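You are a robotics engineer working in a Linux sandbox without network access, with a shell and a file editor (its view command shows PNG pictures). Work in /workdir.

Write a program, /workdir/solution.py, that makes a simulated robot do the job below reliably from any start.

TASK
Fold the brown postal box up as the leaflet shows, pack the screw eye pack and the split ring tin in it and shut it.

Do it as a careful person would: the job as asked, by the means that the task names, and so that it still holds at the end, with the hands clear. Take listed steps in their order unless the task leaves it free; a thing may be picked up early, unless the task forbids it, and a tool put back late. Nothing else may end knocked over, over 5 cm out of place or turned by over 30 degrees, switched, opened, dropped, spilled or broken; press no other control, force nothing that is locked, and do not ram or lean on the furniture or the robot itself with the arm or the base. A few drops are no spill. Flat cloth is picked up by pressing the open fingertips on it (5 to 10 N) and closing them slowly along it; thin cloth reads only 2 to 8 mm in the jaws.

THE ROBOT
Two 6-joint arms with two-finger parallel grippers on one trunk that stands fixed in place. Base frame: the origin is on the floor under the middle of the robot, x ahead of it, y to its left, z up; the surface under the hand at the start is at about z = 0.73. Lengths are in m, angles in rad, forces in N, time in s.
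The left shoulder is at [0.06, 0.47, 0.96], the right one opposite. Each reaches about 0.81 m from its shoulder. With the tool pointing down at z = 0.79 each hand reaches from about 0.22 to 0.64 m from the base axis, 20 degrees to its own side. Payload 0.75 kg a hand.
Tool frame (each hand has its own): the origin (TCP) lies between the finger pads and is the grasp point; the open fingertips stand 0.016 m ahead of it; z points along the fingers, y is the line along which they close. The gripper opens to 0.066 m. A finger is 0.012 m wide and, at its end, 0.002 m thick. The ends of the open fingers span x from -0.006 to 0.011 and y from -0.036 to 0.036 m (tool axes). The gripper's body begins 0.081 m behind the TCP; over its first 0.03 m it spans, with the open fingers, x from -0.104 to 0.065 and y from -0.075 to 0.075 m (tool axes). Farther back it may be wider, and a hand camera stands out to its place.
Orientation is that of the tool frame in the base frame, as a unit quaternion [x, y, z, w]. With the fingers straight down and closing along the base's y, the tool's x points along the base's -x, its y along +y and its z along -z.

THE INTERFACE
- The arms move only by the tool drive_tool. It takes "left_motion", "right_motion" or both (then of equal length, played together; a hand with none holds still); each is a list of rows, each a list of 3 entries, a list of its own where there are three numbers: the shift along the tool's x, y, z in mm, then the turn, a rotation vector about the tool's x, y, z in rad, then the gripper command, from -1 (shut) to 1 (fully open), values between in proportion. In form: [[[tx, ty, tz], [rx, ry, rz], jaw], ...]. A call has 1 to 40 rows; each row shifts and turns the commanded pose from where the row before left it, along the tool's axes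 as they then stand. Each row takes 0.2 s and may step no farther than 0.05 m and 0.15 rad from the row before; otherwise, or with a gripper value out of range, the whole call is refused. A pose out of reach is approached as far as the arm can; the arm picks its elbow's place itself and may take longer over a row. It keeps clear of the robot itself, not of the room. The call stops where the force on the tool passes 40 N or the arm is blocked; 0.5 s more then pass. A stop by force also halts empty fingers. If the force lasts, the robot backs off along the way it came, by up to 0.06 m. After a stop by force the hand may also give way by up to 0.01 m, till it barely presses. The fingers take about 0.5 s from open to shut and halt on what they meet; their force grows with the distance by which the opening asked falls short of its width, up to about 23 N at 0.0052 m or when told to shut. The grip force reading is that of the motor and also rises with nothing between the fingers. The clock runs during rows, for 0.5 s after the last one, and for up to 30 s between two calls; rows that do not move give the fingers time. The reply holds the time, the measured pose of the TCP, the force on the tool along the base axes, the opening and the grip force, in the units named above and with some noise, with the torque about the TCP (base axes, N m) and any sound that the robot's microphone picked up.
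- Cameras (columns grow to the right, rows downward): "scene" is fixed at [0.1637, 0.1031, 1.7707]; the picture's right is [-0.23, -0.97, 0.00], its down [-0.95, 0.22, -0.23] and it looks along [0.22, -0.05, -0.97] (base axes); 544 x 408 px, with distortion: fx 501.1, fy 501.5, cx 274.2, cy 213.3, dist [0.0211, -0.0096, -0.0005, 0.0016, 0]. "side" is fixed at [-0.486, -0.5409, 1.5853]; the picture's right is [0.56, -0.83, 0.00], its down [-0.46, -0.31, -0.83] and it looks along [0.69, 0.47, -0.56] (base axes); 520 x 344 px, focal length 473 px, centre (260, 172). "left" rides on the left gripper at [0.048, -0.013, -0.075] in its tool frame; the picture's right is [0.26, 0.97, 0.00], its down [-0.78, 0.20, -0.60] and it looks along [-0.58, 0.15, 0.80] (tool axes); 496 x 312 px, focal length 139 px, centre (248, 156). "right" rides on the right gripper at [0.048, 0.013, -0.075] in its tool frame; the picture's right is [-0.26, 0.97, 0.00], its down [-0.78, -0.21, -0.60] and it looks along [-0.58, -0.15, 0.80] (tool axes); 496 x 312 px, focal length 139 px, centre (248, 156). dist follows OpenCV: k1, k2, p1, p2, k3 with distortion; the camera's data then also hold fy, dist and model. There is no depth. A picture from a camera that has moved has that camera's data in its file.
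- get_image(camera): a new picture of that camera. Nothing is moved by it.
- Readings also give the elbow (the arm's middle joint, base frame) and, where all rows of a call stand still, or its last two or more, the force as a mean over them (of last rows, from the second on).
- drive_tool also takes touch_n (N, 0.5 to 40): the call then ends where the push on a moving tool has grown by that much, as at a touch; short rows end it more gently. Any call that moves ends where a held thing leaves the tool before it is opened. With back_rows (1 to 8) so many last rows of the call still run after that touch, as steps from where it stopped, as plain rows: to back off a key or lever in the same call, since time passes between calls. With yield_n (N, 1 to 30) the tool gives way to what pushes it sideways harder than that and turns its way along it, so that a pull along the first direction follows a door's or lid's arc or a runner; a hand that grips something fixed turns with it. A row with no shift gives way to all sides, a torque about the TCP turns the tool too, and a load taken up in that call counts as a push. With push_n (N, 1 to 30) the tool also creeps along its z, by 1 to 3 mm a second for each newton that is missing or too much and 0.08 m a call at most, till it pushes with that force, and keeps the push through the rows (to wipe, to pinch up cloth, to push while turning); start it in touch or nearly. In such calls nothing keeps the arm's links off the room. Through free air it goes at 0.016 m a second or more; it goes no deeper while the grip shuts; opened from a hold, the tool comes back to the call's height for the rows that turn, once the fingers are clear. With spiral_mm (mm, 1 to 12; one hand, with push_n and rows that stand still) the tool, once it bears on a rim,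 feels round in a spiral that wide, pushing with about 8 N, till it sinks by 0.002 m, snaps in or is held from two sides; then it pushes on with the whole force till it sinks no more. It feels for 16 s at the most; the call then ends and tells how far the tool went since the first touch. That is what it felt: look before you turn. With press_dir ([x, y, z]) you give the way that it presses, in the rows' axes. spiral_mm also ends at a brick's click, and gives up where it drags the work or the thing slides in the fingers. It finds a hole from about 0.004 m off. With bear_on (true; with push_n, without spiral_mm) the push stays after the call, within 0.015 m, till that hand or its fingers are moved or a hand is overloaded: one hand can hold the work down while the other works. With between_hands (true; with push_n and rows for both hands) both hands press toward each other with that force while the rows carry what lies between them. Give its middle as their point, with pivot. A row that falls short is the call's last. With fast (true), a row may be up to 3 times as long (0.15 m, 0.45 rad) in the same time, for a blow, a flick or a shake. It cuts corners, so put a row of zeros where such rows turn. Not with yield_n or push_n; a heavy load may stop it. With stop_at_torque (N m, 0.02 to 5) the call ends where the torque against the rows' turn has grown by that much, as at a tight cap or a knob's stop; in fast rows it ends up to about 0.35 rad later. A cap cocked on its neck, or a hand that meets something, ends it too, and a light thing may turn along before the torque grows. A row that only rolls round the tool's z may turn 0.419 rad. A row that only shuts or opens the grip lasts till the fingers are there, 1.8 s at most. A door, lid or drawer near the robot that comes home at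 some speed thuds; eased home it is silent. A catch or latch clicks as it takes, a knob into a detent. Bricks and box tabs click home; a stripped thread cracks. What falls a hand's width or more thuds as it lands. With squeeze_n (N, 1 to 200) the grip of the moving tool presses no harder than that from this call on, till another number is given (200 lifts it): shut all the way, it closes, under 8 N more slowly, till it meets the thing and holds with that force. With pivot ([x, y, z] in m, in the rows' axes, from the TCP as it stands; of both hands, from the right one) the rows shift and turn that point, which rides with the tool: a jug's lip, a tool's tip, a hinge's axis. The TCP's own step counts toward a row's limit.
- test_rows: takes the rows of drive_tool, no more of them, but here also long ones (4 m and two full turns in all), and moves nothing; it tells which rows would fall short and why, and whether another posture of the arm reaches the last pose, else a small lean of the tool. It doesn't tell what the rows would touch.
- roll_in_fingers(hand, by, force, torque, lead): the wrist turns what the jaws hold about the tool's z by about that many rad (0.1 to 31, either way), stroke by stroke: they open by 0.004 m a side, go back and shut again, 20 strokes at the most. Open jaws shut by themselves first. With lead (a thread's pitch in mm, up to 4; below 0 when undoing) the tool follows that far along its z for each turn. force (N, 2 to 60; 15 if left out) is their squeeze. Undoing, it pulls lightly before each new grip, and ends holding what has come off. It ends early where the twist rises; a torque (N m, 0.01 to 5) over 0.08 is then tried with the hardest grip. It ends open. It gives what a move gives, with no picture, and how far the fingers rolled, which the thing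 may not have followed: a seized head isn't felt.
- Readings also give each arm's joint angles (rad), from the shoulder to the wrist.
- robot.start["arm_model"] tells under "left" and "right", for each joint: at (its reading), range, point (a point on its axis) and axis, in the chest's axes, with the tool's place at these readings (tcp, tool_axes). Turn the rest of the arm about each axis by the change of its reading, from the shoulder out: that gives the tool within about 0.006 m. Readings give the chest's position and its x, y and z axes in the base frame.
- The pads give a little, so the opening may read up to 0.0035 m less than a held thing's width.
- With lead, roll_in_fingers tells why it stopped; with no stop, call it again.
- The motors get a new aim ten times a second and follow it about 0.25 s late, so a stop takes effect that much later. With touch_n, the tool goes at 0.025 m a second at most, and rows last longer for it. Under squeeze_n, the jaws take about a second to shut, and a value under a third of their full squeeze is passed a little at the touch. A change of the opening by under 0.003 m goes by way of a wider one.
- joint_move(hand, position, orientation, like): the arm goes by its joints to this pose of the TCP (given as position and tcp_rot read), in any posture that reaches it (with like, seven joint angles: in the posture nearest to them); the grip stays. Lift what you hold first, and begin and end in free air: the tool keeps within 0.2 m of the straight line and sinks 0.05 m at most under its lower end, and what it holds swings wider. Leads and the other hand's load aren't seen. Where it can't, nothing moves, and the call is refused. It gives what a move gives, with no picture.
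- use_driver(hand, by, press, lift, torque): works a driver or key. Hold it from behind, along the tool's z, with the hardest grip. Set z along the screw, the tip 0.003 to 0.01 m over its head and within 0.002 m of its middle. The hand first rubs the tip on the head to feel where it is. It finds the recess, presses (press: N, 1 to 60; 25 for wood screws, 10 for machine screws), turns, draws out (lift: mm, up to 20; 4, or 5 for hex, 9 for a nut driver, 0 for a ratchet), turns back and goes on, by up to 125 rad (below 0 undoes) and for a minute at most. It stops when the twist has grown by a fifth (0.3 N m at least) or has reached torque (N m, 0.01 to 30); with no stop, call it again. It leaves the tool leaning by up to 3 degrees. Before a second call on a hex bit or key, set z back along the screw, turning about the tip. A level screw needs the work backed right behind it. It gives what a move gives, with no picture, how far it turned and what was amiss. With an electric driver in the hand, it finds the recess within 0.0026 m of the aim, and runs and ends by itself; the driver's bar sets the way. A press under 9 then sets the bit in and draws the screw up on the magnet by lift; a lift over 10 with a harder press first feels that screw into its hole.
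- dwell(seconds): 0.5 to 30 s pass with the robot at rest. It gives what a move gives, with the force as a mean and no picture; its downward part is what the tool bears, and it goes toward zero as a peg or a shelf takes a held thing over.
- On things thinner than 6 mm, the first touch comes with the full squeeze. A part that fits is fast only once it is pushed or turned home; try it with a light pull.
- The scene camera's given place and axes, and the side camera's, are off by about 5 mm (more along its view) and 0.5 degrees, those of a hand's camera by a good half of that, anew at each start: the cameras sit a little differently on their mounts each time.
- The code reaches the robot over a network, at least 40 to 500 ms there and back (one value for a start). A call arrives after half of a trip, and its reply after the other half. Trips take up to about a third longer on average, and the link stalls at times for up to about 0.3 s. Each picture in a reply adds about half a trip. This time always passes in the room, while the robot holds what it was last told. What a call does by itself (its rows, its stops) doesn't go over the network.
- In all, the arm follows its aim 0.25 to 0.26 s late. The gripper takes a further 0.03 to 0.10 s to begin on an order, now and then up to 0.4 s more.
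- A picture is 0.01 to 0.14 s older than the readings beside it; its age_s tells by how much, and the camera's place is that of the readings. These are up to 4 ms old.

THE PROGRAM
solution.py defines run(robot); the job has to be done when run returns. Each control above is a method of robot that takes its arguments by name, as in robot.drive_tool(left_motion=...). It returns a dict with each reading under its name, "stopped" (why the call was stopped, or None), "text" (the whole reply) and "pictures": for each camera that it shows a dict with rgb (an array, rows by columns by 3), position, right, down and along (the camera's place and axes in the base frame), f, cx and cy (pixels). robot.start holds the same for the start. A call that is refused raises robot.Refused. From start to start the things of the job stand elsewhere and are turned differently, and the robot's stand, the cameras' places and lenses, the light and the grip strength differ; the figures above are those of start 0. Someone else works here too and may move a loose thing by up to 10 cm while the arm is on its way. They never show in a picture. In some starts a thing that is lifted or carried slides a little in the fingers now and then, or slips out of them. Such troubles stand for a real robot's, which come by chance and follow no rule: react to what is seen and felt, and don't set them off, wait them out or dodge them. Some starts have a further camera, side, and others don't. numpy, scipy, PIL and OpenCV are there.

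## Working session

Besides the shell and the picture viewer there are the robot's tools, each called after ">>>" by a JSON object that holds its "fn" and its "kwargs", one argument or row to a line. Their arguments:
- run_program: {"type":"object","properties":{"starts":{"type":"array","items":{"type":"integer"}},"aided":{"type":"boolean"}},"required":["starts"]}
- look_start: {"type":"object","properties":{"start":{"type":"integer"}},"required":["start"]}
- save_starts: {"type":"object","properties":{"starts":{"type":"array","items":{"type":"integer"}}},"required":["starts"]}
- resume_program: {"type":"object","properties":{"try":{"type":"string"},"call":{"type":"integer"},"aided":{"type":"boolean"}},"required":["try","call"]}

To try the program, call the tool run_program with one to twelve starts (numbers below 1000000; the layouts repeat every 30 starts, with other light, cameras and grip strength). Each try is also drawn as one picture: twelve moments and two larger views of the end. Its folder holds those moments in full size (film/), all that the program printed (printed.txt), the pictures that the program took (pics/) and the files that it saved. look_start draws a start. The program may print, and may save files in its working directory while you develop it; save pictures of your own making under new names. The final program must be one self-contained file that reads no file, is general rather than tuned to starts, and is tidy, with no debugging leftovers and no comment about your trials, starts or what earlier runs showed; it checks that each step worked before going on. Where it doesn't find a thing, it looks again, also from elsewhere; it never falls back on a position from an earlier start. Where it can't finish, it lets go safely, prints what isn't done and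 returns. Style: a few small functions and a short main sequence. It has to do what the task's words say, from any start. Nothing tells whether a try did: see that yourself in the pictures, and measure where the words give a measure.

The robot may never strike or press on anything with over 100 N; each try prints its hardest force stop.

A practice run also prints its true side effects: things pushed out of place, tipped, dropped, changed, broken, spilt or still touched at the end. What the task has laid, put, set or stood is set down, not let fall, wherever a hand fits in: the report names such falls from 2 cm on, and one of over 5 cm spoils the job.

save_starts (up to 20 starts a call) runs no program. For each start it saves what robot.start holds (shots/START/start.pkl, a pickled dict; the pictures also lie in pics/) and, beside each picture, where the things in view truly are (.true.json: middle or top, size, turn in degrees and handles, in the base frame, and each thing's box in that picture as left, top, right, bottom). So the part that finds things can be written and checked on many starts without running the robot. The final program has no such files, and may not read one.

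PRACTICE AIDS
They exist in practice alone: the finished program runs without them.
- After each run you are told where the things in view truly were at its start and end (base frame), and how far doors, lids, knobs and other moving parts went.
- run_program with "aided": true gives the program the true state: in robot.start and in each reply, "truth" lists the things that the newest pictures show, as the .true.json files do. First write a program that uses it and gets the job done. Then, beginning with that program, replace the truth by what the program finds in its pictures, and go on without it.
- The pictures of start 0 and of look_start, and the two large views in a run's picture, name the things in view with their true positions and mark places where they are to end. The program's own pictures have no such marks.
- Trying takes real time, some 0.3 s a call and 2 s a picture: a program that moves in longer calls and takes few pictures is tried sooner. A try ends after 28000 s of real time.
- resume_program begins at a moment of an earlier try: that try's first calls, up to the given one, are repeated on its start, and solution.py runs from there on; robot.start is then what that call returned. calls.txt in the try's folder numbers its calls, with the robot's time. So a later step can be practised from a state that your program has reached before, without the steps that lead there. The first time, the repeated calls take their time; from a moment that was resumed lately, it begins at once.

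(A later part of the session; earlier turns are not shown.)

```bash
cd /workdir; ls; wc -l src/*.py
```

```text
dev
pics
runs
shots
solution.py
src
start0
tmp
  177 src/a_model.py
  297 src/b_vision.py
  237 src/c_motion.py
   60 src/d_setup.py
   47 src/e_drag.py
  122 src/f_fold.py
   60 src/g_roll.py
   40 src/h_lid.py
  109 src/i_items.py
  183 src/j_job.py
 1332 total
```

```bash
cd /workdir; cat src/a_model.py src/c_motion.py
```

```text
"""Fold a postal box from its flat blank, pack two things in it and shut it.

Lengths are in mm. The box frame lies on the table under the middle of the box's base: X points
toward the robot, Y toward the lid, Z up. It is mirrored where the lid lies to the left, so that
the same moves serve with the hands' parts exchanged.
"""
import re
from collections import namedtuple
from contextlib import suppress

import cv2
import numpy as np
from scipy.ndimage import map_coordinates
from scipy.optimize import least_squares
from scipy.spatial.transform import Rotation

X, Y, Z = np.eye(3)
TABLE = 730.0


class Failed(Exception):
    """A step of the job could not be done."""


def unit(v):
    return np.asarray(v, float) / np.linalg.norm(v)


def rot(v):
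    return cv2.Rodrigues(np.asarray(v, float))[0]


def rotvec(R):
    return Rotation.from_matrix(R).as_rotvec()


def axes(along, across):
    """Tool axes with z along one direction and y as near as may be to the other."""
    z = unit(along)
    y = unit(across - z * np.dot(across, z))
    return np.column_stack([np.cross(y, z), y, z])


def polar(degrees):
    return np.array([np.cos(np.radians(degrees)), np.sin(np.radians(degrees))])


# ---------------------------------------------------------------------------------- the arms

SIDE = {"left": 1, "right": -1}
UPPER_ARM, FOREARM, HAND = np.array([60.0, 0, 300]), 300.0, 199.7
FLANGE = np.array([[0, 0, 1.0], [0, 1, 0], [-1, 0, 0]])
LIMITS = np.array([[-3.05, -1.81, 0.04, -3.05, -1.83, -3.05], [3.05, 1.22, 3.1, 3.05, 2.19, 3.05]])
SOFTNESS = np.array([13, 3.4, 3.4, 12, 16, 40]) * 1e-6  # rad per N mm
TIP = np.array([3.0, 0, 16])


def shoulder(side):
    return np.array([60.0, 470 * side, 960])


def chain(side, q):
    """The tool's place and axes, and a point and the direction of each joint's axis."""
    waist = rot(-side * q[0] * Z)
    upper = waist @ rot(q[1] * Y)
    fore = upper @ rot((q[2] - np.pi / 2) * Y)
    rolled = fore @ rot(-side * q[3] * X)
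    R = rolled @ rot(q[4] * Y) @ rot(-side * q[5] * X) @ FLANGE
    elbow = shoulder(side) + upper @ UPPER_ARM
    wrist = elbow + FOREARM * fore[:, 0]
    points = [shoulder(side)] * 2 + [elbow] + [wrist] * 3
    turns = [-side * Z, waist[:, 1], waist[:, 1], -side * fore[:, 0], rolled[:, 1], -side * R[:, 2]]
    return wrist + HAND * R[:, 2], R, np.array(points), np.array(turns)


def forward(side, q):
    return chain(side, q)[:2]


def inverse(side, p, R):
    """The joint angles that give this pose, with the elbow up and the wrist bent down."""
    w = p - HAND * R[:, 2] - shoulder(side)
    upper, crank = np.linalg.norm(UPPER_ARM), np.arctan2(UPPER_ARM[0], UPPER_ARM[2])
    cosine = (w @ w - upper ** 2 - FOREARM ** 2) / (2 * upper * FOREARM)
    if abs(cosine) > 1:
        raise Failed(f"a hand cannot reach {p.round()}")
    heading, bend = np.arctan2(w[1], w[0]), np.arccos(cosine)
    lift = np.arctan2(np.hypot(w[0], w[1]), w[2]) - crank
    lift -= np.arctan2(FOREARM * np.sin(bend), upper + FOREARM * cosine)
    M = (rot(heading * Z) @ rot((lift + bend + crank - np.pi / 2) * Y)).T @ R @ FLANGE.T
    q = np.array([-side * heading, lift, bend + crank, -side * np.arctan2(M[1, 0], -M[2, 0]),
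                  np.arccos(np.clip(M[0, 0], -1, 1)), -side * np.arctan2(M[0, 1], M[0, 2])])
    if (q < LIMITS[0]).any() or (q > LIMITS[1]).any():
        raise Failed(f"a hand cannot take its pose at {p.round()}")
    return q


def friction_band(side, q):
    """How far each joint rests from its command after turning up and after turning down."""
    _, R, points, _ = chain(side, q)
    out = unit((points[3] - points[0]) * [1, 1, 0])
    load = (points[3] + points[2] / 2 - 1.5 * points[0] + 80 * R[:, 2]) @ out / 1000
    return (np.array([-5, 21 * load - 4.4, -1, -1, 0, -2]) / 1000,
            np.array([5, 60 * load, 12.5, 1, 6, 2]) / 1000)


def give(side, q, force):
    """How far each joint yields when the tool exerts this force."""
    p, _, points, turns = chain(side, q)
    return SOFTNESS * (np.cross(turns, p - points) @ force)


# ----------------------------------------------------------------------------------- the box

CARD = 3.0
Panel = namedtuple("Panel", "parent hinge out rim normals")


def panel(parent, hinge, out, corners):
    """A piece of card that points `out` from a crease `hinge` away from the base's middle."""
    corners = np.array(corners, float)
    rim, normals = [], []
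    for a, b in zip(corners, np.roll(corners, -1, 0)):
        count = max(2, int(np.linalg.norm(b - a) / 5))
        normal = unit([b[1] - a[1], a[0] - b[0], 0])
        normal *= np.sign(normal[:2] @ (a - corners.mean(0)))
        rim += [[*point, 0] for point in np.linspace(a, b, count + 1)[:-1]]
        normals += [normal] * count
    return Panel(parent, hinge * out + CARD / 2 * Z, out, np.array(rim), np.array(normals))


def strip(y0, half0, y1, half1):
    return [(half0, y0), (half1, y1), (-half1, y1), (-half0, y0)]


def blank():
    """The panels of the flat blank, each after the one that it hangs on."""
    side = np.array([(96.5, -63), (155.4, -63), (155.4, 63), (96.5, 63)])
    ear = np.array([(99, 63), (153.5, 63), (153.5, 103.2), (143.4, 123.2), (99, 123.2)])
    wing = np.array([(91.5, 132.8), (106.1, 136.1), (119.5, 147.9), (132, 166.1), (142.9, 187.8),
                     (142.9, 222), (91.5, 242.5)])
    panels = {
        "base": panel(None, 0, X, strip(-66.5, 96.5, 66.5, 96.5)),
        "front wall": panel("base", 66.5, -Y, strip(-66.5, 96.5, -125.5, 96.5)),
        "wall top": panel("front wall", 125.5, -Y, strip(-125.5, 93.7, -132, 93.7)),
        "inner wall": panel("wall top", 132, -Y, strip(-132, 93.7, -189.6, 90.8)),
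        "back wall": panel("base", 66.5, Y, strip(66.5, 96.5, 126, 96.5)),
        "lid": panel("back wall", 126, Y, strip(126, 91.5, 248.5, 91.5)),
        "flap": panel("lid", 248.5, Y, strip(248.5, 87.3, 299.4, 75.4))}
    for name, s in (("near", 1), ("far", -1)):
        panels[f"{name} side"] = panel("base", 96.5, s * X, side * [s, 1])
        panels[f"{name} front ear"] = panel(f"{name} side", 63, -Y, ear * [s, -1])
        panels[f"{name} back ear"] = panel(f"{name} side", 63, Y, ear * [s, 1])
        panels[f"{name} wing"] = panel("lid", 91.5, s * X, wing * [s, 1])
    return panels


PANELS = blank()


def box_frame(state):
    """Axes and origin of the box frame."""
    x, y, turn = state["place"]
    return rot(np.radians(turn) * Z) * [state["mirror"], 1, 1], np.array([x, y, TABLE])


def panel_poses(state):
    """For each panel, the rotation and shift that take it from the flat blank to where it is."""
    poses = {"base": box_frame(state)}
    for name, part in PANELS.items():
        if part.parent:
            R, t = poses[part.parent]
            fold = rot(np.radians(state[name]) * np.array([part.out[1], -part.out[0], 0]))
            poses[name] = R @ fold, t + R @ (part.hinge - fold @ part.hinge)
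    return poses


# ------------------------------------------------------------------------------------ moving
# A Key is where a tool is meant to be, with its jaw command and the force that it is to exert.
# It is reached along a straight line in steps of `step` mm a row, or by the joints if that is None.
# A Stance is a way to hold the tool in the box frame; `finger` picks the fingertip that is steered
# (0 for the point between them).

Key = namedtuple("Key", "p R jaw force step")
Stance = namedtuple("Stance", "along across jaw finger")
STROKE = 66.0
SEEN = 110  # edge points that must agree for the box to count as found
LOOKOUTS = [(290, 350, 930), (380, 230, 960), (400, 500, 920)]


class Stopped(Failed):
    """A move was cut short."""


def jaw_for(width):
    return min(2 * width / STROKE - 1, 1)


class Arm:
    def __init__(self, name, state):
        self.name, self.side, self.state = name, SIDE[name], state
        self.joints = self.read_pose = self.width = self.told = self.aim = None

    def read(self, reply):
        self.read_pose = (1000 * np.array(reply[f"{self.name}_position"]),
                          Rotation.from_quat(reply[f"{self.name}_tcp_rot"]).as_matrix())
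        self.joints = np.delete(reply[f"{self.name}_joint angles"], 2)
        self.width = 1000 * reply[f"{self.name}_grip_width"]

    def offsets(self):
        return self.state[self.name][:6]

    def pose(self):
        return forward(self.side, self.joints + self.offsets())

    def restart(self, told, jaw):
        """Go on from where the arm is, which was commanded to the pose `told`."""
        self.told, self.aim = told, Key(*self.pose(), jaw, np.zeros(3), None)

    def waypoints(self, keys):
        """A key for each row on the way through these keys."""
        rows = []
        for last, key in zip([self.aim] + keys, keys):
            turn, (start, goal) = rotvec(last.R.T @ key.R), (inverse(self.side, *k[:2]) for k in (last, key))
            needs = [1, np.linalg.norm(key.p - last.p) / (key.step or 40), np.linalg.norm(turn) / 0.12,
                     np.linalg.norm(key.force - last.force) / 5, abs(key.jaw - last.jaw) * 1.5,
                     0 if key.step else abs(goal - start).max() / 0.16]
            for t in np.linspace(0, 1, int(np.ceil(max(needs))) + 1)[1:]:
                straight = last.p + t * (key.p - last.p), last.R @ rot(t * turn)
                pose = straight if key.step else forward(self.side, start + t * (goal - start))
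                rows.append(Key(*pose, last.jaw + t * (key.jaw - last.jaw),
                                last.force + t * (key.force - last.force), key.step))
        return rows

    def commands(self, waypoints):
        """The poses to command, allowing for the readings' errors, joint friction and softness."""
        lag = self.joints - inverse(self.side, *self.told)
        last, poses = inverse(self.side, *self.aim[:2]), []
        for key in waypoints:
            q = inverse(self.side, key.p, key.R)
            yielded, (rising, falling) = give(self.side, q, key.force), friction_band(self.side, q)
            moving = abs(q - last) > 8e-4
            urge, last = np.where(moving, q - last, yielded), np.where(moving, q, last)
            lag = np.where(urge > 8e-4, rising, np.where(urge < -8e-4, falling, np.clip(lag, rising, falling)))
            poses.append((*forward(self.side, q - self.offsets() - lag + yielded), key.jaw))
        return poses


def relative_rows(start, poses, splits):
    """drive_tool rows from the pose `start` through these poses, each step cut into equal parts."""
    rows = []
    for (p0, R0, *_), (p1, R1, jaw), parts in zip([start] + poses, poses, splits):
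        turn = rotvec(R0.T @ R1) / parts
        rows += [[((R0 @ rot(i * turn)).T @ (p1 - p0) / parts).tolist(), turn.tolist(), float(np.clip(jaw, -1, 1))]
                 for i in range(parts)]
    return rows


def parts_needed(start, poses):
    return [int(max(np.linalg.norm(p1 - p0) / 48, np.linalg.norm(rotvec(R0.T @ R1)) / 0.145)) + 1
            for (p0, R0, *_), (p1, R1, _) in zip([start] + poses, poses)]


class Cell:
    """The robot with what is known of its arms, its cameras and the box."""

    def __init__(self, robot):
        self.robot, self.state = robot, new_state()
        self.arms = [Arm(name, self.state) for name in SIDE]
        self.sounds = ""
        self.read(robot.start)
        for arm in self.arms:
            arm.restart(arm.read_pose, 1)

    @property
    def front(self):
        """The arm on the side of the box's front wall."""
        return self.arms[self.state["mirror"] < 0]

    @property
    def back(self):
        """The arm on the side of the lid."""
        return self.arms[self.state["mirror"] > 0]

    def read(self, reply):
        self.sounds += reply.get("heard") or ""
        for arm in self.arms:
            arm.read(reply)

    def jump(self, arm, p, R):
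        """Move by the robot's own joint move, after which the commanded pose is known exactly."""
        like = inverse(arm.side, p, R)
        self.read(self.robot.joint_move(
            hand=arm.name, position=(p / 1000).tolist(), like=np.insert(like, 2, 0).tolist(),
            orientation=Rotation.from_matrix(R).as_quat().tolist()))
        arm.restart((p, R), arm.aim.jaw)

    def move(self, plans, **options):
        """Take each arm through its keys; the arms move together."""
        tracks = {arm: arm.waypoints(keys) for arm, keys in plans.items()}
        done, length = 0, max(map(len, tracks.values()))
        while done < length:
            done += self.drive({arm: (track + track[-1:] * length)[done:length] for arm, track in tracks.items()},
                               options)

    def drive(self, tracks, options):
        """Send as many waypoints as one call takes; returns how many were passed."""
        poses = {arm: arm.commands(track) for arm, track in tracks.items()}
        splits = np.max([parts_needed(arm.told, track) for arm, track in poses.items()], 0)
        count = np.searchsorted(np.cumsum(splits), 40, "right")
        reply = self.robot.drive_tool(**options, **{
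            f"{arm.name}_motion": relative_rows(arm.told, track, splits[:count]) for arm, track in poses.items()})
        self.read(reply)
        if reply["stopped"]:
            self.take_stop(reply["stopped"], tracks)
            row = re.search(r"row (\d+)", reply["stopped"])
            count = max(1, np.searchsorted(np.cumsum(splits), int(row[1]) if row else 40))
        for arm, track in tracks.items():
            arm.aim = track[count - 1]
            if not reply["stopped"]:
                arm.told = poses[arm][count - 1][:2]
        return count

    def take_stop(self, reason, moving):
        """A stop slackens both arms. One for losing touch with a held thing is no reason to give up."""
        pressing = {arm: [arm.aim] for arm in self.arms if arm not in moving and arm.aim.force.any()}
        for arm in self.arms:
            arm.restart(arm.read_pose, min(arm.aim.jaw, jaw_for(arm.width)))
        if "held thing" not in reason:
            raise Stopped(reason)
        if pressing:
            self.move(pressing)

    def wait(self, seconds):
        self.read(self.robot.dwell(seconds=seconds))

    def finger_offset(self, finger, width):
        return TIP + self.state["mirror"] * finger * (width / 2 + 1) * Y

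    def key(self, stance, tip, step=None, force=(0, 0, 0)):
        """The key that puts the stance's fingertip at this point of the box frame."""
        frame, origin = box_frame(self.state)
        R = axes(frame @ stance.along, self.state["mirror"] * frame @ stance.across)
        offset = self.finger_offset(stance.finger, STROKE * (stance.jaw + 1) / 2)
        return Key(origin + frame @ tip - R @ offset, R, stance.jaw, frame @ force, step)

    def tip(self, arm, finger=0):
        """Where a fingertip is in the box frame."""
        (frame, origin), (p, R) = box_frame(self.state), arm.pose()
        return (p + R @ self.finger_offset(finger, arm.width) - origin) @ frame

    def view(self, name):
        picture = self.robot.get_image(camera=name)["pictures"][name]
        return make_view(name, picture, next((arm.joints for arm in self.arms if arm.name == name), None))

    def views(self):
        """New pictures of the scene camera and of the hands that are not pressing on the card."""
        return [self.view("scene")] + [self.view(arm.name) for arm in self.arms if not arm.aim.force.any()]

    def look(self, *creases):
        """Find the box and the angles of these creases in new pictures, which are returned."""
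        views = self.views()
        if observe(views, self.state, creases) < SEEN:
            search_round(views, self.state)
            if observe(views, self.state, creases) < SEEN:
                raise Failed("the box is not in sight")
        return views


def free_key(p, R, jaw=1, step=None):
    return Key(np.array(p, float), R, jaw, np.zeros(3), step)


def rest_key(arm):
    return free_key([315, 320 * arm.side, 930], axes([0.22, -0.35 * arm.side, -1], Y))


def shifted(cell, key, shift, step=None):
    """A key moved in the box frame, and exerting no force."""
    return key._replace(p=key.p + box_frame(cell.state)[0] @ shift, step=step, force=np.zeros(3))


def lift_off(cell, arm):
    """Take the force off, ease the fingers off what is between them and raise the hand straight up."""
    free, rise = shifted(cell, arm.aim, 0 * Z), TABLE + 140 - arm.aim.p[2]
    if arm.width > 3:
        free = free._replace(jaw=jaw_for(arm.width + 8))
    if rise > 15:
        cell.move({arm: [free, shifted(cell, free, 12 * Z, 6), shifted(cell, free, rise * Z, 30)]})


def retire(cell):
    """Move the hands out of the way; one that holds the card down is the last to let go."""
    for arm in sorted(cell.arms, key=lambda arm: np.linalg.norm(arm.aim.force)):
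        lift_off(cell, arm)
    for arm in (cell.back, cell.front):
        if np.linalg.norm(arm.aim.p - rest_key(arm).p) > 1:
            cell.move({arm: [rest_key(arm)]})


def look_from(cell, lookout):
    """Take the hands, and so their cameras, to this point and to its mirror image."""
    cell.move({arm: [free_key(np.multiply(lookout, [1, arm.side, 1]), axes(-Z, Y))] for arm in cell.arms})


def inspect(cell, *creases):
    """Find the box and these creases with the hands at rest or, failing that, from the lookouts."""
    for lookout in LOOKOUTS:
        with suppress(Failed):
            return cell.look(*creases)
        look_from(cell, lookout)
    return cell.look(*creases)
```

```bash
cd /workdir; cat src/d_setup.py src/e_drag.py src/f_fold.py src/g_roll.py src/h_lid.py
```

```text
# ------------------------------------------------------------------------------ getting ready

# From the blank's middle: ahead, toward the hand's own side, height; the tool's lean; its roll.
SURVEY = [((0, 120, 170), (0, -0.2), 0.2), ((20, 100, 90), (-0.05, -0.7), 1.2),
          ((-20, 20, 90), (0.6, -0.05), -0.2), ((0, 200, 80), (-0.3, -0.1), -0.9),
          ((-50, 200, 90), (0, 0.1), 1.3)]


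def survey_key(cell, arm, shift, lean, roll):
    frame, origin = box_frame(cell.state)
    p = origin + 50 * frame[:, 1] + np.multiply(shift, [1, arm.side, 1])
    p[0] = np.clip(p[0], 300, 420)
    R = axes([lean[0], lean[1] * arm.side, -1], rot(-arm.side * roll * Z) @ Y)
    while np.linalg.norm(p - HAND * R[:, 2] - shoulder(arm.side)) > 570:
        p += 10 * unit((shoulder(arm.side) - p) * [1, 1, 0])
    return free_key(p, R)


def rough_offsets(view, state):
    """Bring a hand's first picture near enough to the blank for its edges to be matched."""
    for joint in (4, 3, 5, 0) * 2:
        choose([view], state, [{view.name: state[view.name] + step * np.eye(12)[joint]}
                               for step in np.linspace(-0.08, 0.08, 11) / (3 if joint == 0 else 1)])


def sight_blank(cell):
    """Find the blank by the scene camera or, failing that, by the hands' too; returns the pictures."""
    views = [cell.view("scene")]
    for lookout in LOOKOUTS:
        cell.state.update(new_state())
        if find_blank(views, cell.state) >= 60:
            return views
        look_from(cell, lookout)
        views = cell.views()
    raise Failed("the flat box is not in sight")


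def calibrate(cell):
    """Find the blank, and learn the errors of the arms and cameras from pictures of it."""
    state, views = cell.state, sight_blank(cell)
    finders, zero = (card_edges, finger_edges), new_state()
    for arm in cell.arms:
        seen = []
        for station in SURVEY:
            cell.move({arm: [survey_key(cell, arm, *station)] * 2})
            seen.append(cell.view(arm.name))
            if len(seen) == 1:
                rough_offsets(seen[0], state)
            fit(seen, state, {arm.name: ARM_SPREAD}, {arm.name: zero[arm.name]}, (12, 6, 3), finders)
        cell.move({arm: [rest_key(arm)]})
        views += seen
    spreads = {"left": ARM_SPREAD, "right": ARM_SPREAD, "scene": SCENE_SPREAD}
    agreeing = fit(views, state, {**spreads, "place": [30, 30, 3]}, {name: zero[name] for name in spreads},
                   (4, 3, 2, 2), finders)
    measured = state["place"]
    cell.look()
    if agreeing < 1000 or np.linalg.norm((state["place"] - measured) * [1, 1, 3]) > 8:
        raise Failed("the pictures of the flat box do not agree")


def reaching(arm, tip, across=Y):
    """Tool axes for this fingertip place: upright, or leaning as far as the reach calls for."""
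    out = (tip - shoulder(arm.side)) * [1, 1, 0]
    lean = np.clip((np.linalg.norm(out) - 480) / 6, 0, 33)
    return axes(polar(lean) @ [-Z, unit(out)], across)


def tip_key(arm, tip, step=None, force=(0, 0, 0)):
    R = reaching(arm, tip)
    return Key(tip - R @ TIP, R, -1, np.array(force, float), step)


def on_blank(state, place, points):
    frame, origin = box_frame({**state, "place": place})
    return origin + points @ frame.T


def drag_point(cell, arm, goal):
    """The point of flat card that this hand reaches best at both ends of a drag."""
    tray = cell.state["front wall"] > 8
    rows = range(130, 240 if tray else 285, 20) if arm is cell.back else (-15, 0) if tray else range(-170, -50, 20)
    points = np.array([(x, y, CARD) for x in ((-20, 0, 20) if tray else (-60, 0, 60)) for y in rows])
    best = np.array([370, 170 * arm.side, TABLE])
    costs = [np.linalg.norm((on_blank(cell.state, place, points) - best) * [2, 1, 0], axis=1)
             for place in (cell.state["place"], goal)]
    return points[np.max(costs, 0).argmin()]


def drag(cell, goal, press=8, pull=0.4):
    """Slide the blank to a place under two fingertips."""
    start, plans = cell.state["place"], {}
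    change = goal - start
    change[2] = (change[2] + 180) % 360 - 180
    count = int(max(np.linalg.norm(change[:2]) + 4 * abs(change[2]), 30) / 10)
    places = [start + t * change for t in np.linspace(0, 1, count + 1)]
    for arm in cell.arms:
        point = drag_point(cell, arm, goal)
        plans[arm] = [on_blank(cell.state, place, point) for place in places]
    cell.move({arm: [tip_key(arm, tips[0] + 90 * Z), tip_key(arm, tips[0] + 10 * Z, 20)]
               for arm, tips in plans.items()})
    cell.move({arm: [tip_key(arm, tips[0], 4), tip_key(arm, tips[0], 4, -press * Z)]
               + [tip_key(arm, tip, 50, press * (pull * unit(tip - last) - Z)) for last, tip in zip(tips, tips[1:])]
               for arm, tips in plans.items()})
    cell.move({arm: [tip_key(arm, tips[-1], 4), tip_key(arm, tips[-1] + 90 * Z, 25)] for arm, tips in plans.items()})
    cell.state["place"] = places[-1]


# ------------------------------------------------------------------------------------ folding

# A flat flap: where along its crease it is taken, how far out its edge lies, the crease's length,
# the tool's lean along the crease, the direction of the tool's y and its tilt for the flick.
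TILT = 8
Flap = namedtuple("Flap", "name shift length crease lean across tilt", defaults=[TILT])
STIFFNESS = 1.5  # N mm of bending moment for each mm of crease
SPRING_BACK = 50  # degrees


def stance(lean_x, lean_y, across, jaw=-1, finger=0):
    return Stance(np.array([lean_x, lean_y, -1.0]), across, jaw, finger)


def hold(cell, arm, stance, spot, force=22):
    """Press the card on the table with the shut fingers."""
    spot = np.array([*spot, CARD + 3])
    cell.move({arm: [cell.key(stance, spot + 110 * Z), cell.key(stance, spot + 15 * Z, 25),
                     cell.key(stance, spot, 4), cell.key(stance, spot, 4, -force * Z)]})


def outward(flap, degrees):
    """The direction in which a flap points from its crease when folded by this much."""
    return polar(degrees) @ [PANELS[flap.name].out, Z]


def crease_point(flap):
    part = PANELS[flap.name]
    return part.hinge + flap.shift * abs(np.cross(part.out, Z))


def astride(flap, tilt=TILT):
    """Open fingers across a flap, the outer one lower."""
    out = PANELS[flap.name].out
    turn = rot(np.radians(-tilt) * np.cross(out, Z))
    return Stance(turn @ (flap.lean * abs(np.cross(out, Z)) - Z), turn @ flap.across, 1, np.sign(out @ flap.across))


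def land(cell, arm, stance, tip):
    cell.move({arm: [cell.key(stance, tip + 80 * Z), cell.key(stance, tip + 9 * Z, 25), cell.key(stance, tip, 2)]})


def flick(cell, arm, flap):
    """Raise a flat flap by a fingertip's friction on its edge, which leaves it a little bent."""
    stance, press, out = astride(flap, flap.tilt), 6 + 400 / flap.length, outward(flap, 0)

    def edge(angle):
        return crease_point(flap) + (flap.length + 1.5) * outward(flap, angle) + 1.5 * Z

    land(cell, arm, stance, edge(0) + 6 * out)
    cell.move({arm: [cell.key(stance, edge(0), 2, -down * Z - share * press * out)
                     for down, share in ((4, 0), (4, 0.4), (4, 0.7), (4, 1), (8, 1), (8, 1), (4, 1))]})
    cell.move({arm: [cell.key(stance, edge(0) + rise * Z, 20, -press * out) for rise in (0, 1.5, 4, 8)]})
    cell.move({arm: [cell.key(stance, edge(a), 50, -press * outward(flap, a)) for a in (12, 24, 40, 56, 72)]
               + [cell.key(stance, edge(66), 20), cell.key(stance, edge(66) + 40 * Z, 20)]})


def bend_to(cell, arm, key_at, angle_of, angles, approach=()):
    """Push a flap through these angles, and keep it at the last one till the crease has yielded."""
    cell.move({arm: [*approach, *map(key_at, angles)]})
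    asked = peak = angles[-1]
    for _ in range(4):
        asked += np.clip(peak - angle_of(), -4, 8)
        cell.move({arm: [key_at(asked)] * 7})


def fold_over(cell, arm, flap, peak, depth=13, narrowest=1):
    """Fold a slightly raised flap beyond upright, so that it springs back to about upright."""
    stance, start = astride(flap), cell.state[flap.name]
    radius = flap.length - depth

    def tip_at(angle):
        face = max(angle, 90 - TILT)
        tip = crease_point(flap) + flap.length * outward(flap, angle) - depth * outward(flap, face)
        return np.maximum(tip - 2.5 * outward(flap, face + 90), [-np.inf, -np.inf, 5])

    def key_at(angle):
        bending = STIFFNESS * flap.crease / radius * np.clip((angle - start) / SPRING_BACK, 0, 1)
        grip = 6 * np.clip((70 - angle) / 40, 0, 1)
        return cell.key(stance._replace(jaw=np.interp(angle, [50, 120], [1, narrowest])), tip_at(angle), 50,
                        bending * outward(flap, angle + 90) - grip * outward(flap, angle))

    def angle_of():
        tip = cell.tip(arm, stance.finger) - crease_point(flap)
        return np.degrees(np.arctan2(tip[2], tip @ outward(flap, 0)) + 2.5 / radius)

    land(cell, arm, stance, tip_at(start) + 7 * outward(flap, 0))
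    bend_to(cell, arm, key_at, angle_of, [start] * 2 + list(np.linspace(start, peak, 16)))
    back = [key_at(a)._replace(force=np.zeros(3)) for a in np.linspace(peak, 65, 6)]
    cell.move({arm: back + [back[-1]._replace(p=back[-1].p + 50 * Z, step=25)]})


def fold_ear(cell, arm, side, end, finger, start, peak):
    """Swing an ear of a standing side inward with the outer (-1) or, farther, the inner (1) finger."""
    crease, radius = np.array([96.5 * side, 63 * end, 18]), 45

    def pointing(angle):
        return polar(angle) @ [end * Y, -side * X]

    def key_at(angle, rise=0, force=1.8):
        push, inset = pointing(angle + 90), radius * polar(angle)[1]
        width = min(inset + np.interp(angle, [100, peak], [21, 7]), STROKE) if finger > 0 else 50
        tip = crease + radius * pointing(angle) - (2.5 + 4 * abs(push[1])) * push + rise * Z
        return cell.key(stance(0, -0.45 * end, -end * X, jaw_for(width), finger * side * end), tip, 30,
                        force * np.clip(angle / 90, 0, 1) * push)

    def angle_of():
        tip = cell.tip(arm, finger * side * end) - crease
        return 90 + np.degrees(np.arctan2(tip @ pointing(180), tip @ pointing(90)) + 5.5 / radius)

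    bend_to(cell, arm, key_at, angle_of, np.linspace(start, peak, 15), [key_at(start, 65)._replace(step=None)])
    cell.move({arm: [key_at(a, force=0) for a in np.linspace(peak, peak / 2 - 10, 6)] + [key_at(peak / 2 - 10, 65, 0)]})


def square_up(cell, arm, side):
    """Push a standing side inward, so that its crease's friction keeps it upright."""
    touch = cell.key(stance(0, 0.3, -Y), [101 * side, -35, 48], 5, -3.5 * side * X)
    cell.move({arm: [shifted(cell, touch, [25 * side, 0, 45]), shifted(cell, touch, 25 * side * X, 20),
                     shifted(cell, touch, 0 * X, 6), *[touch] * 5,
                     shifted(cell, touch, 17 * side * X, 8), shifted(cell, touch, [17 * side, 0, 45], 20)]})


def up(angle):
    """The direction of a part of the front wall that is turned up this far from the table."""
    return polar(angle) @ [-Y, Z]


def roll_key(cell, wall, roll, radius, inward, down):
    """The inner finger on the inner wall, rolled this far, and the outer one behind the front wall."""
    foot, slope = PANELS["front wall"].hinge, wall + roll
    edge = foot + 59 * up(wall) + 6.5 * up(wall + min(roll, 85)) + 57.6 * up(slope)
    inner = edge - (57.6 - radius) * up(max(slope, 70)) - 2.5 * up(slope + 90)
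    inner[2] = max(inner[2], 6)
    _, span, rise = inner - (foot + 43 * up(wall) - 2.5 * up(wall + 90))
    tilt = np.clip(np.degrees(np.arctan2(max(rise, 0), span)), 0, np.interp(slope, [30, 90], [44, 53]))
    width = min(np.hypot(span, max(rise, 0)) - 2, 60, max(1.3 * (inner[2] - 20), 0) if slope < 90 else 60)
    return cell.key(Stance(-up(90 - tilt), -Y, jaw_for(width), -1), inner, 30, inward * Y - down * Z)


# The front wall's angle, the inner wall's roll, the fingertip's distance from the inner wall's
# crease, and the push inward and downward.
ROLL = [(86, 32, 37, 3, 2), (88, 44, 37, 3, 4), (88, 56, 37, 2, 5), (87, 68, 37, 1, 6), (86, 80, 37, 0, 6),
        (86, 92, 38, 0, 6), (86, 104, 39, 0, 6), (87, 116, 41, 1, 6), (88, 128, 43, 2, 6), (89, 140, 45, 3, 6),
        (89, 150, 48, 3, 5)]
FOOT = 15  # the height at which the double wall is pinched


def roll_keys(cell, wall, roll):
    rest = [point for point in ROLL if point[1] > roll + 5] or ROLL[-1:]
    return [roll_key(cell, *point) for point in [*np.linspace((wall, roll, 37, 0, 0), rest[0], 9), *rest[1:]]]


def slide_down(cell, arm):
    """Bring the fingertips down the inner wall to where they have the leverage to pinch it home."""
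    for _ in range(6):
        excess = cell.tip(arm)[2] - FOOT
        if excess < 2:
            return
        cell.move({arm: [arm.aim._replace(p=arm.aim.p - min(excess, 4) * Z)] * 2})


def pinch_key(cell, width, jaw, tilt=0, down=-1):
    """The key with a finger on each side of the double wall, whose foot is this wide."""
    return cell.key(stance(0, np.tan(np.radians(tilt)), -Y, jaw), [0, width / 2 - 68, FOOT], 6, 2 * Y - down * Z)


def tabs_locked(cell):
    return cell.sounds.count("click") >= 2


def pinch_home(cell, arm):
    """Pinch the double wall, and rock it till its tabs have slid over the base and into their slots."""
    cell.move({arm: [pinch_key(cell, width, jaw_for(width)) for width in (26, 18, 10)]
               + [pinch_key(cell, 14, -1)] * 3})
    for _ in range(12):
        if tabs_locked(cell):
            break
        down = 8 if arm.width < 10.5 else -1
        cell.move({arm: [pinch_key(cell, arm.width, -1, tilt, down) for tilt in (-6, -6, 0, 6, 6, 0)]})
    cell.move({arm: [pinch_key(cell, arm.width, jaw_for(arm.width + gap), down=0) for gap in (5, 5, 5, 14, 14)]})


def press_ridge(cell, arm, force, lean=0.0, shift=0):
    """Press on the top of the double front wall."""
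    pose, ridge = stance(0, lean, -X, -0.3), np.array([shift, -63.5 + 2 * lean, 64 + 3 * lean])
    cell.move({arm: [cell.key(pose, ridge + 50 * Z), cell.key(pose, ridge + 8 * Z, 20), cell.key(pose, ridge, 3)]
               + [cell.key(pose, ridge, 3, -force * Z)] * 2})


def rising(angle):
    """The direction of the back wall, lid or flap when turned up this far from the table."""
    return polar(angle) @ [Y, Z]


def lid_point(wall, lid, radius):
    return PANELS["back wall"].hinge + 59.5 * rising(wall) + radius * rising(wall + lid)


def lid_key(cell, wall, lid, radius, force, jaw=-1):
    """The key whose upper finger holds the lid at these angles, this far from its crease."""
    face = max(wall + lid, 70)
    tip = lid_point(wall, lid, 122.5) - (122.5 - radius) * rising(face) - 3 * rising(face + 90)
    return cell.key(stance(0, -0.93, -Y, jaw, 1), np.maximum(tip, [-np.inf, -np.inf, 10]), 30,
                    force * rising(wall + lid + 90))


def cradle_key(cell, lid, force=3, gap=1):
    """One finger on the lid, the other behind the back wall."""
    return lid_key(cell, 90, lid, (47.5 - gap) / polar(lid)[1] - 3 / np.tan(np.radians(lid)), force, 1)


def flap_key(cell, lid, flap, force=3):
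    turn = 90 + lid + flap
    tip = lid_point(90, lid, 122.5) + 28 * rising(turn) - 5 * rising(turn + 90)
    return cell.key(stance(0, 1, -X, -0.3), tip, 30, force * rising(turn + 90))


def lift_key(cell, turn):
    """The key that lifts the lid by pushing on the foot of its half-folded flap."""
    tip = lid_point(0.47 * turn, 0.53 * turn, 122.5) + 10 * rising(turn + 64) - 2 * rising(turn + 154)
    return cell.key(stance(0, -0.93, -Y, -1, 1), tip, 30, min(2, turn / 10) * rising(turn + 154))
```

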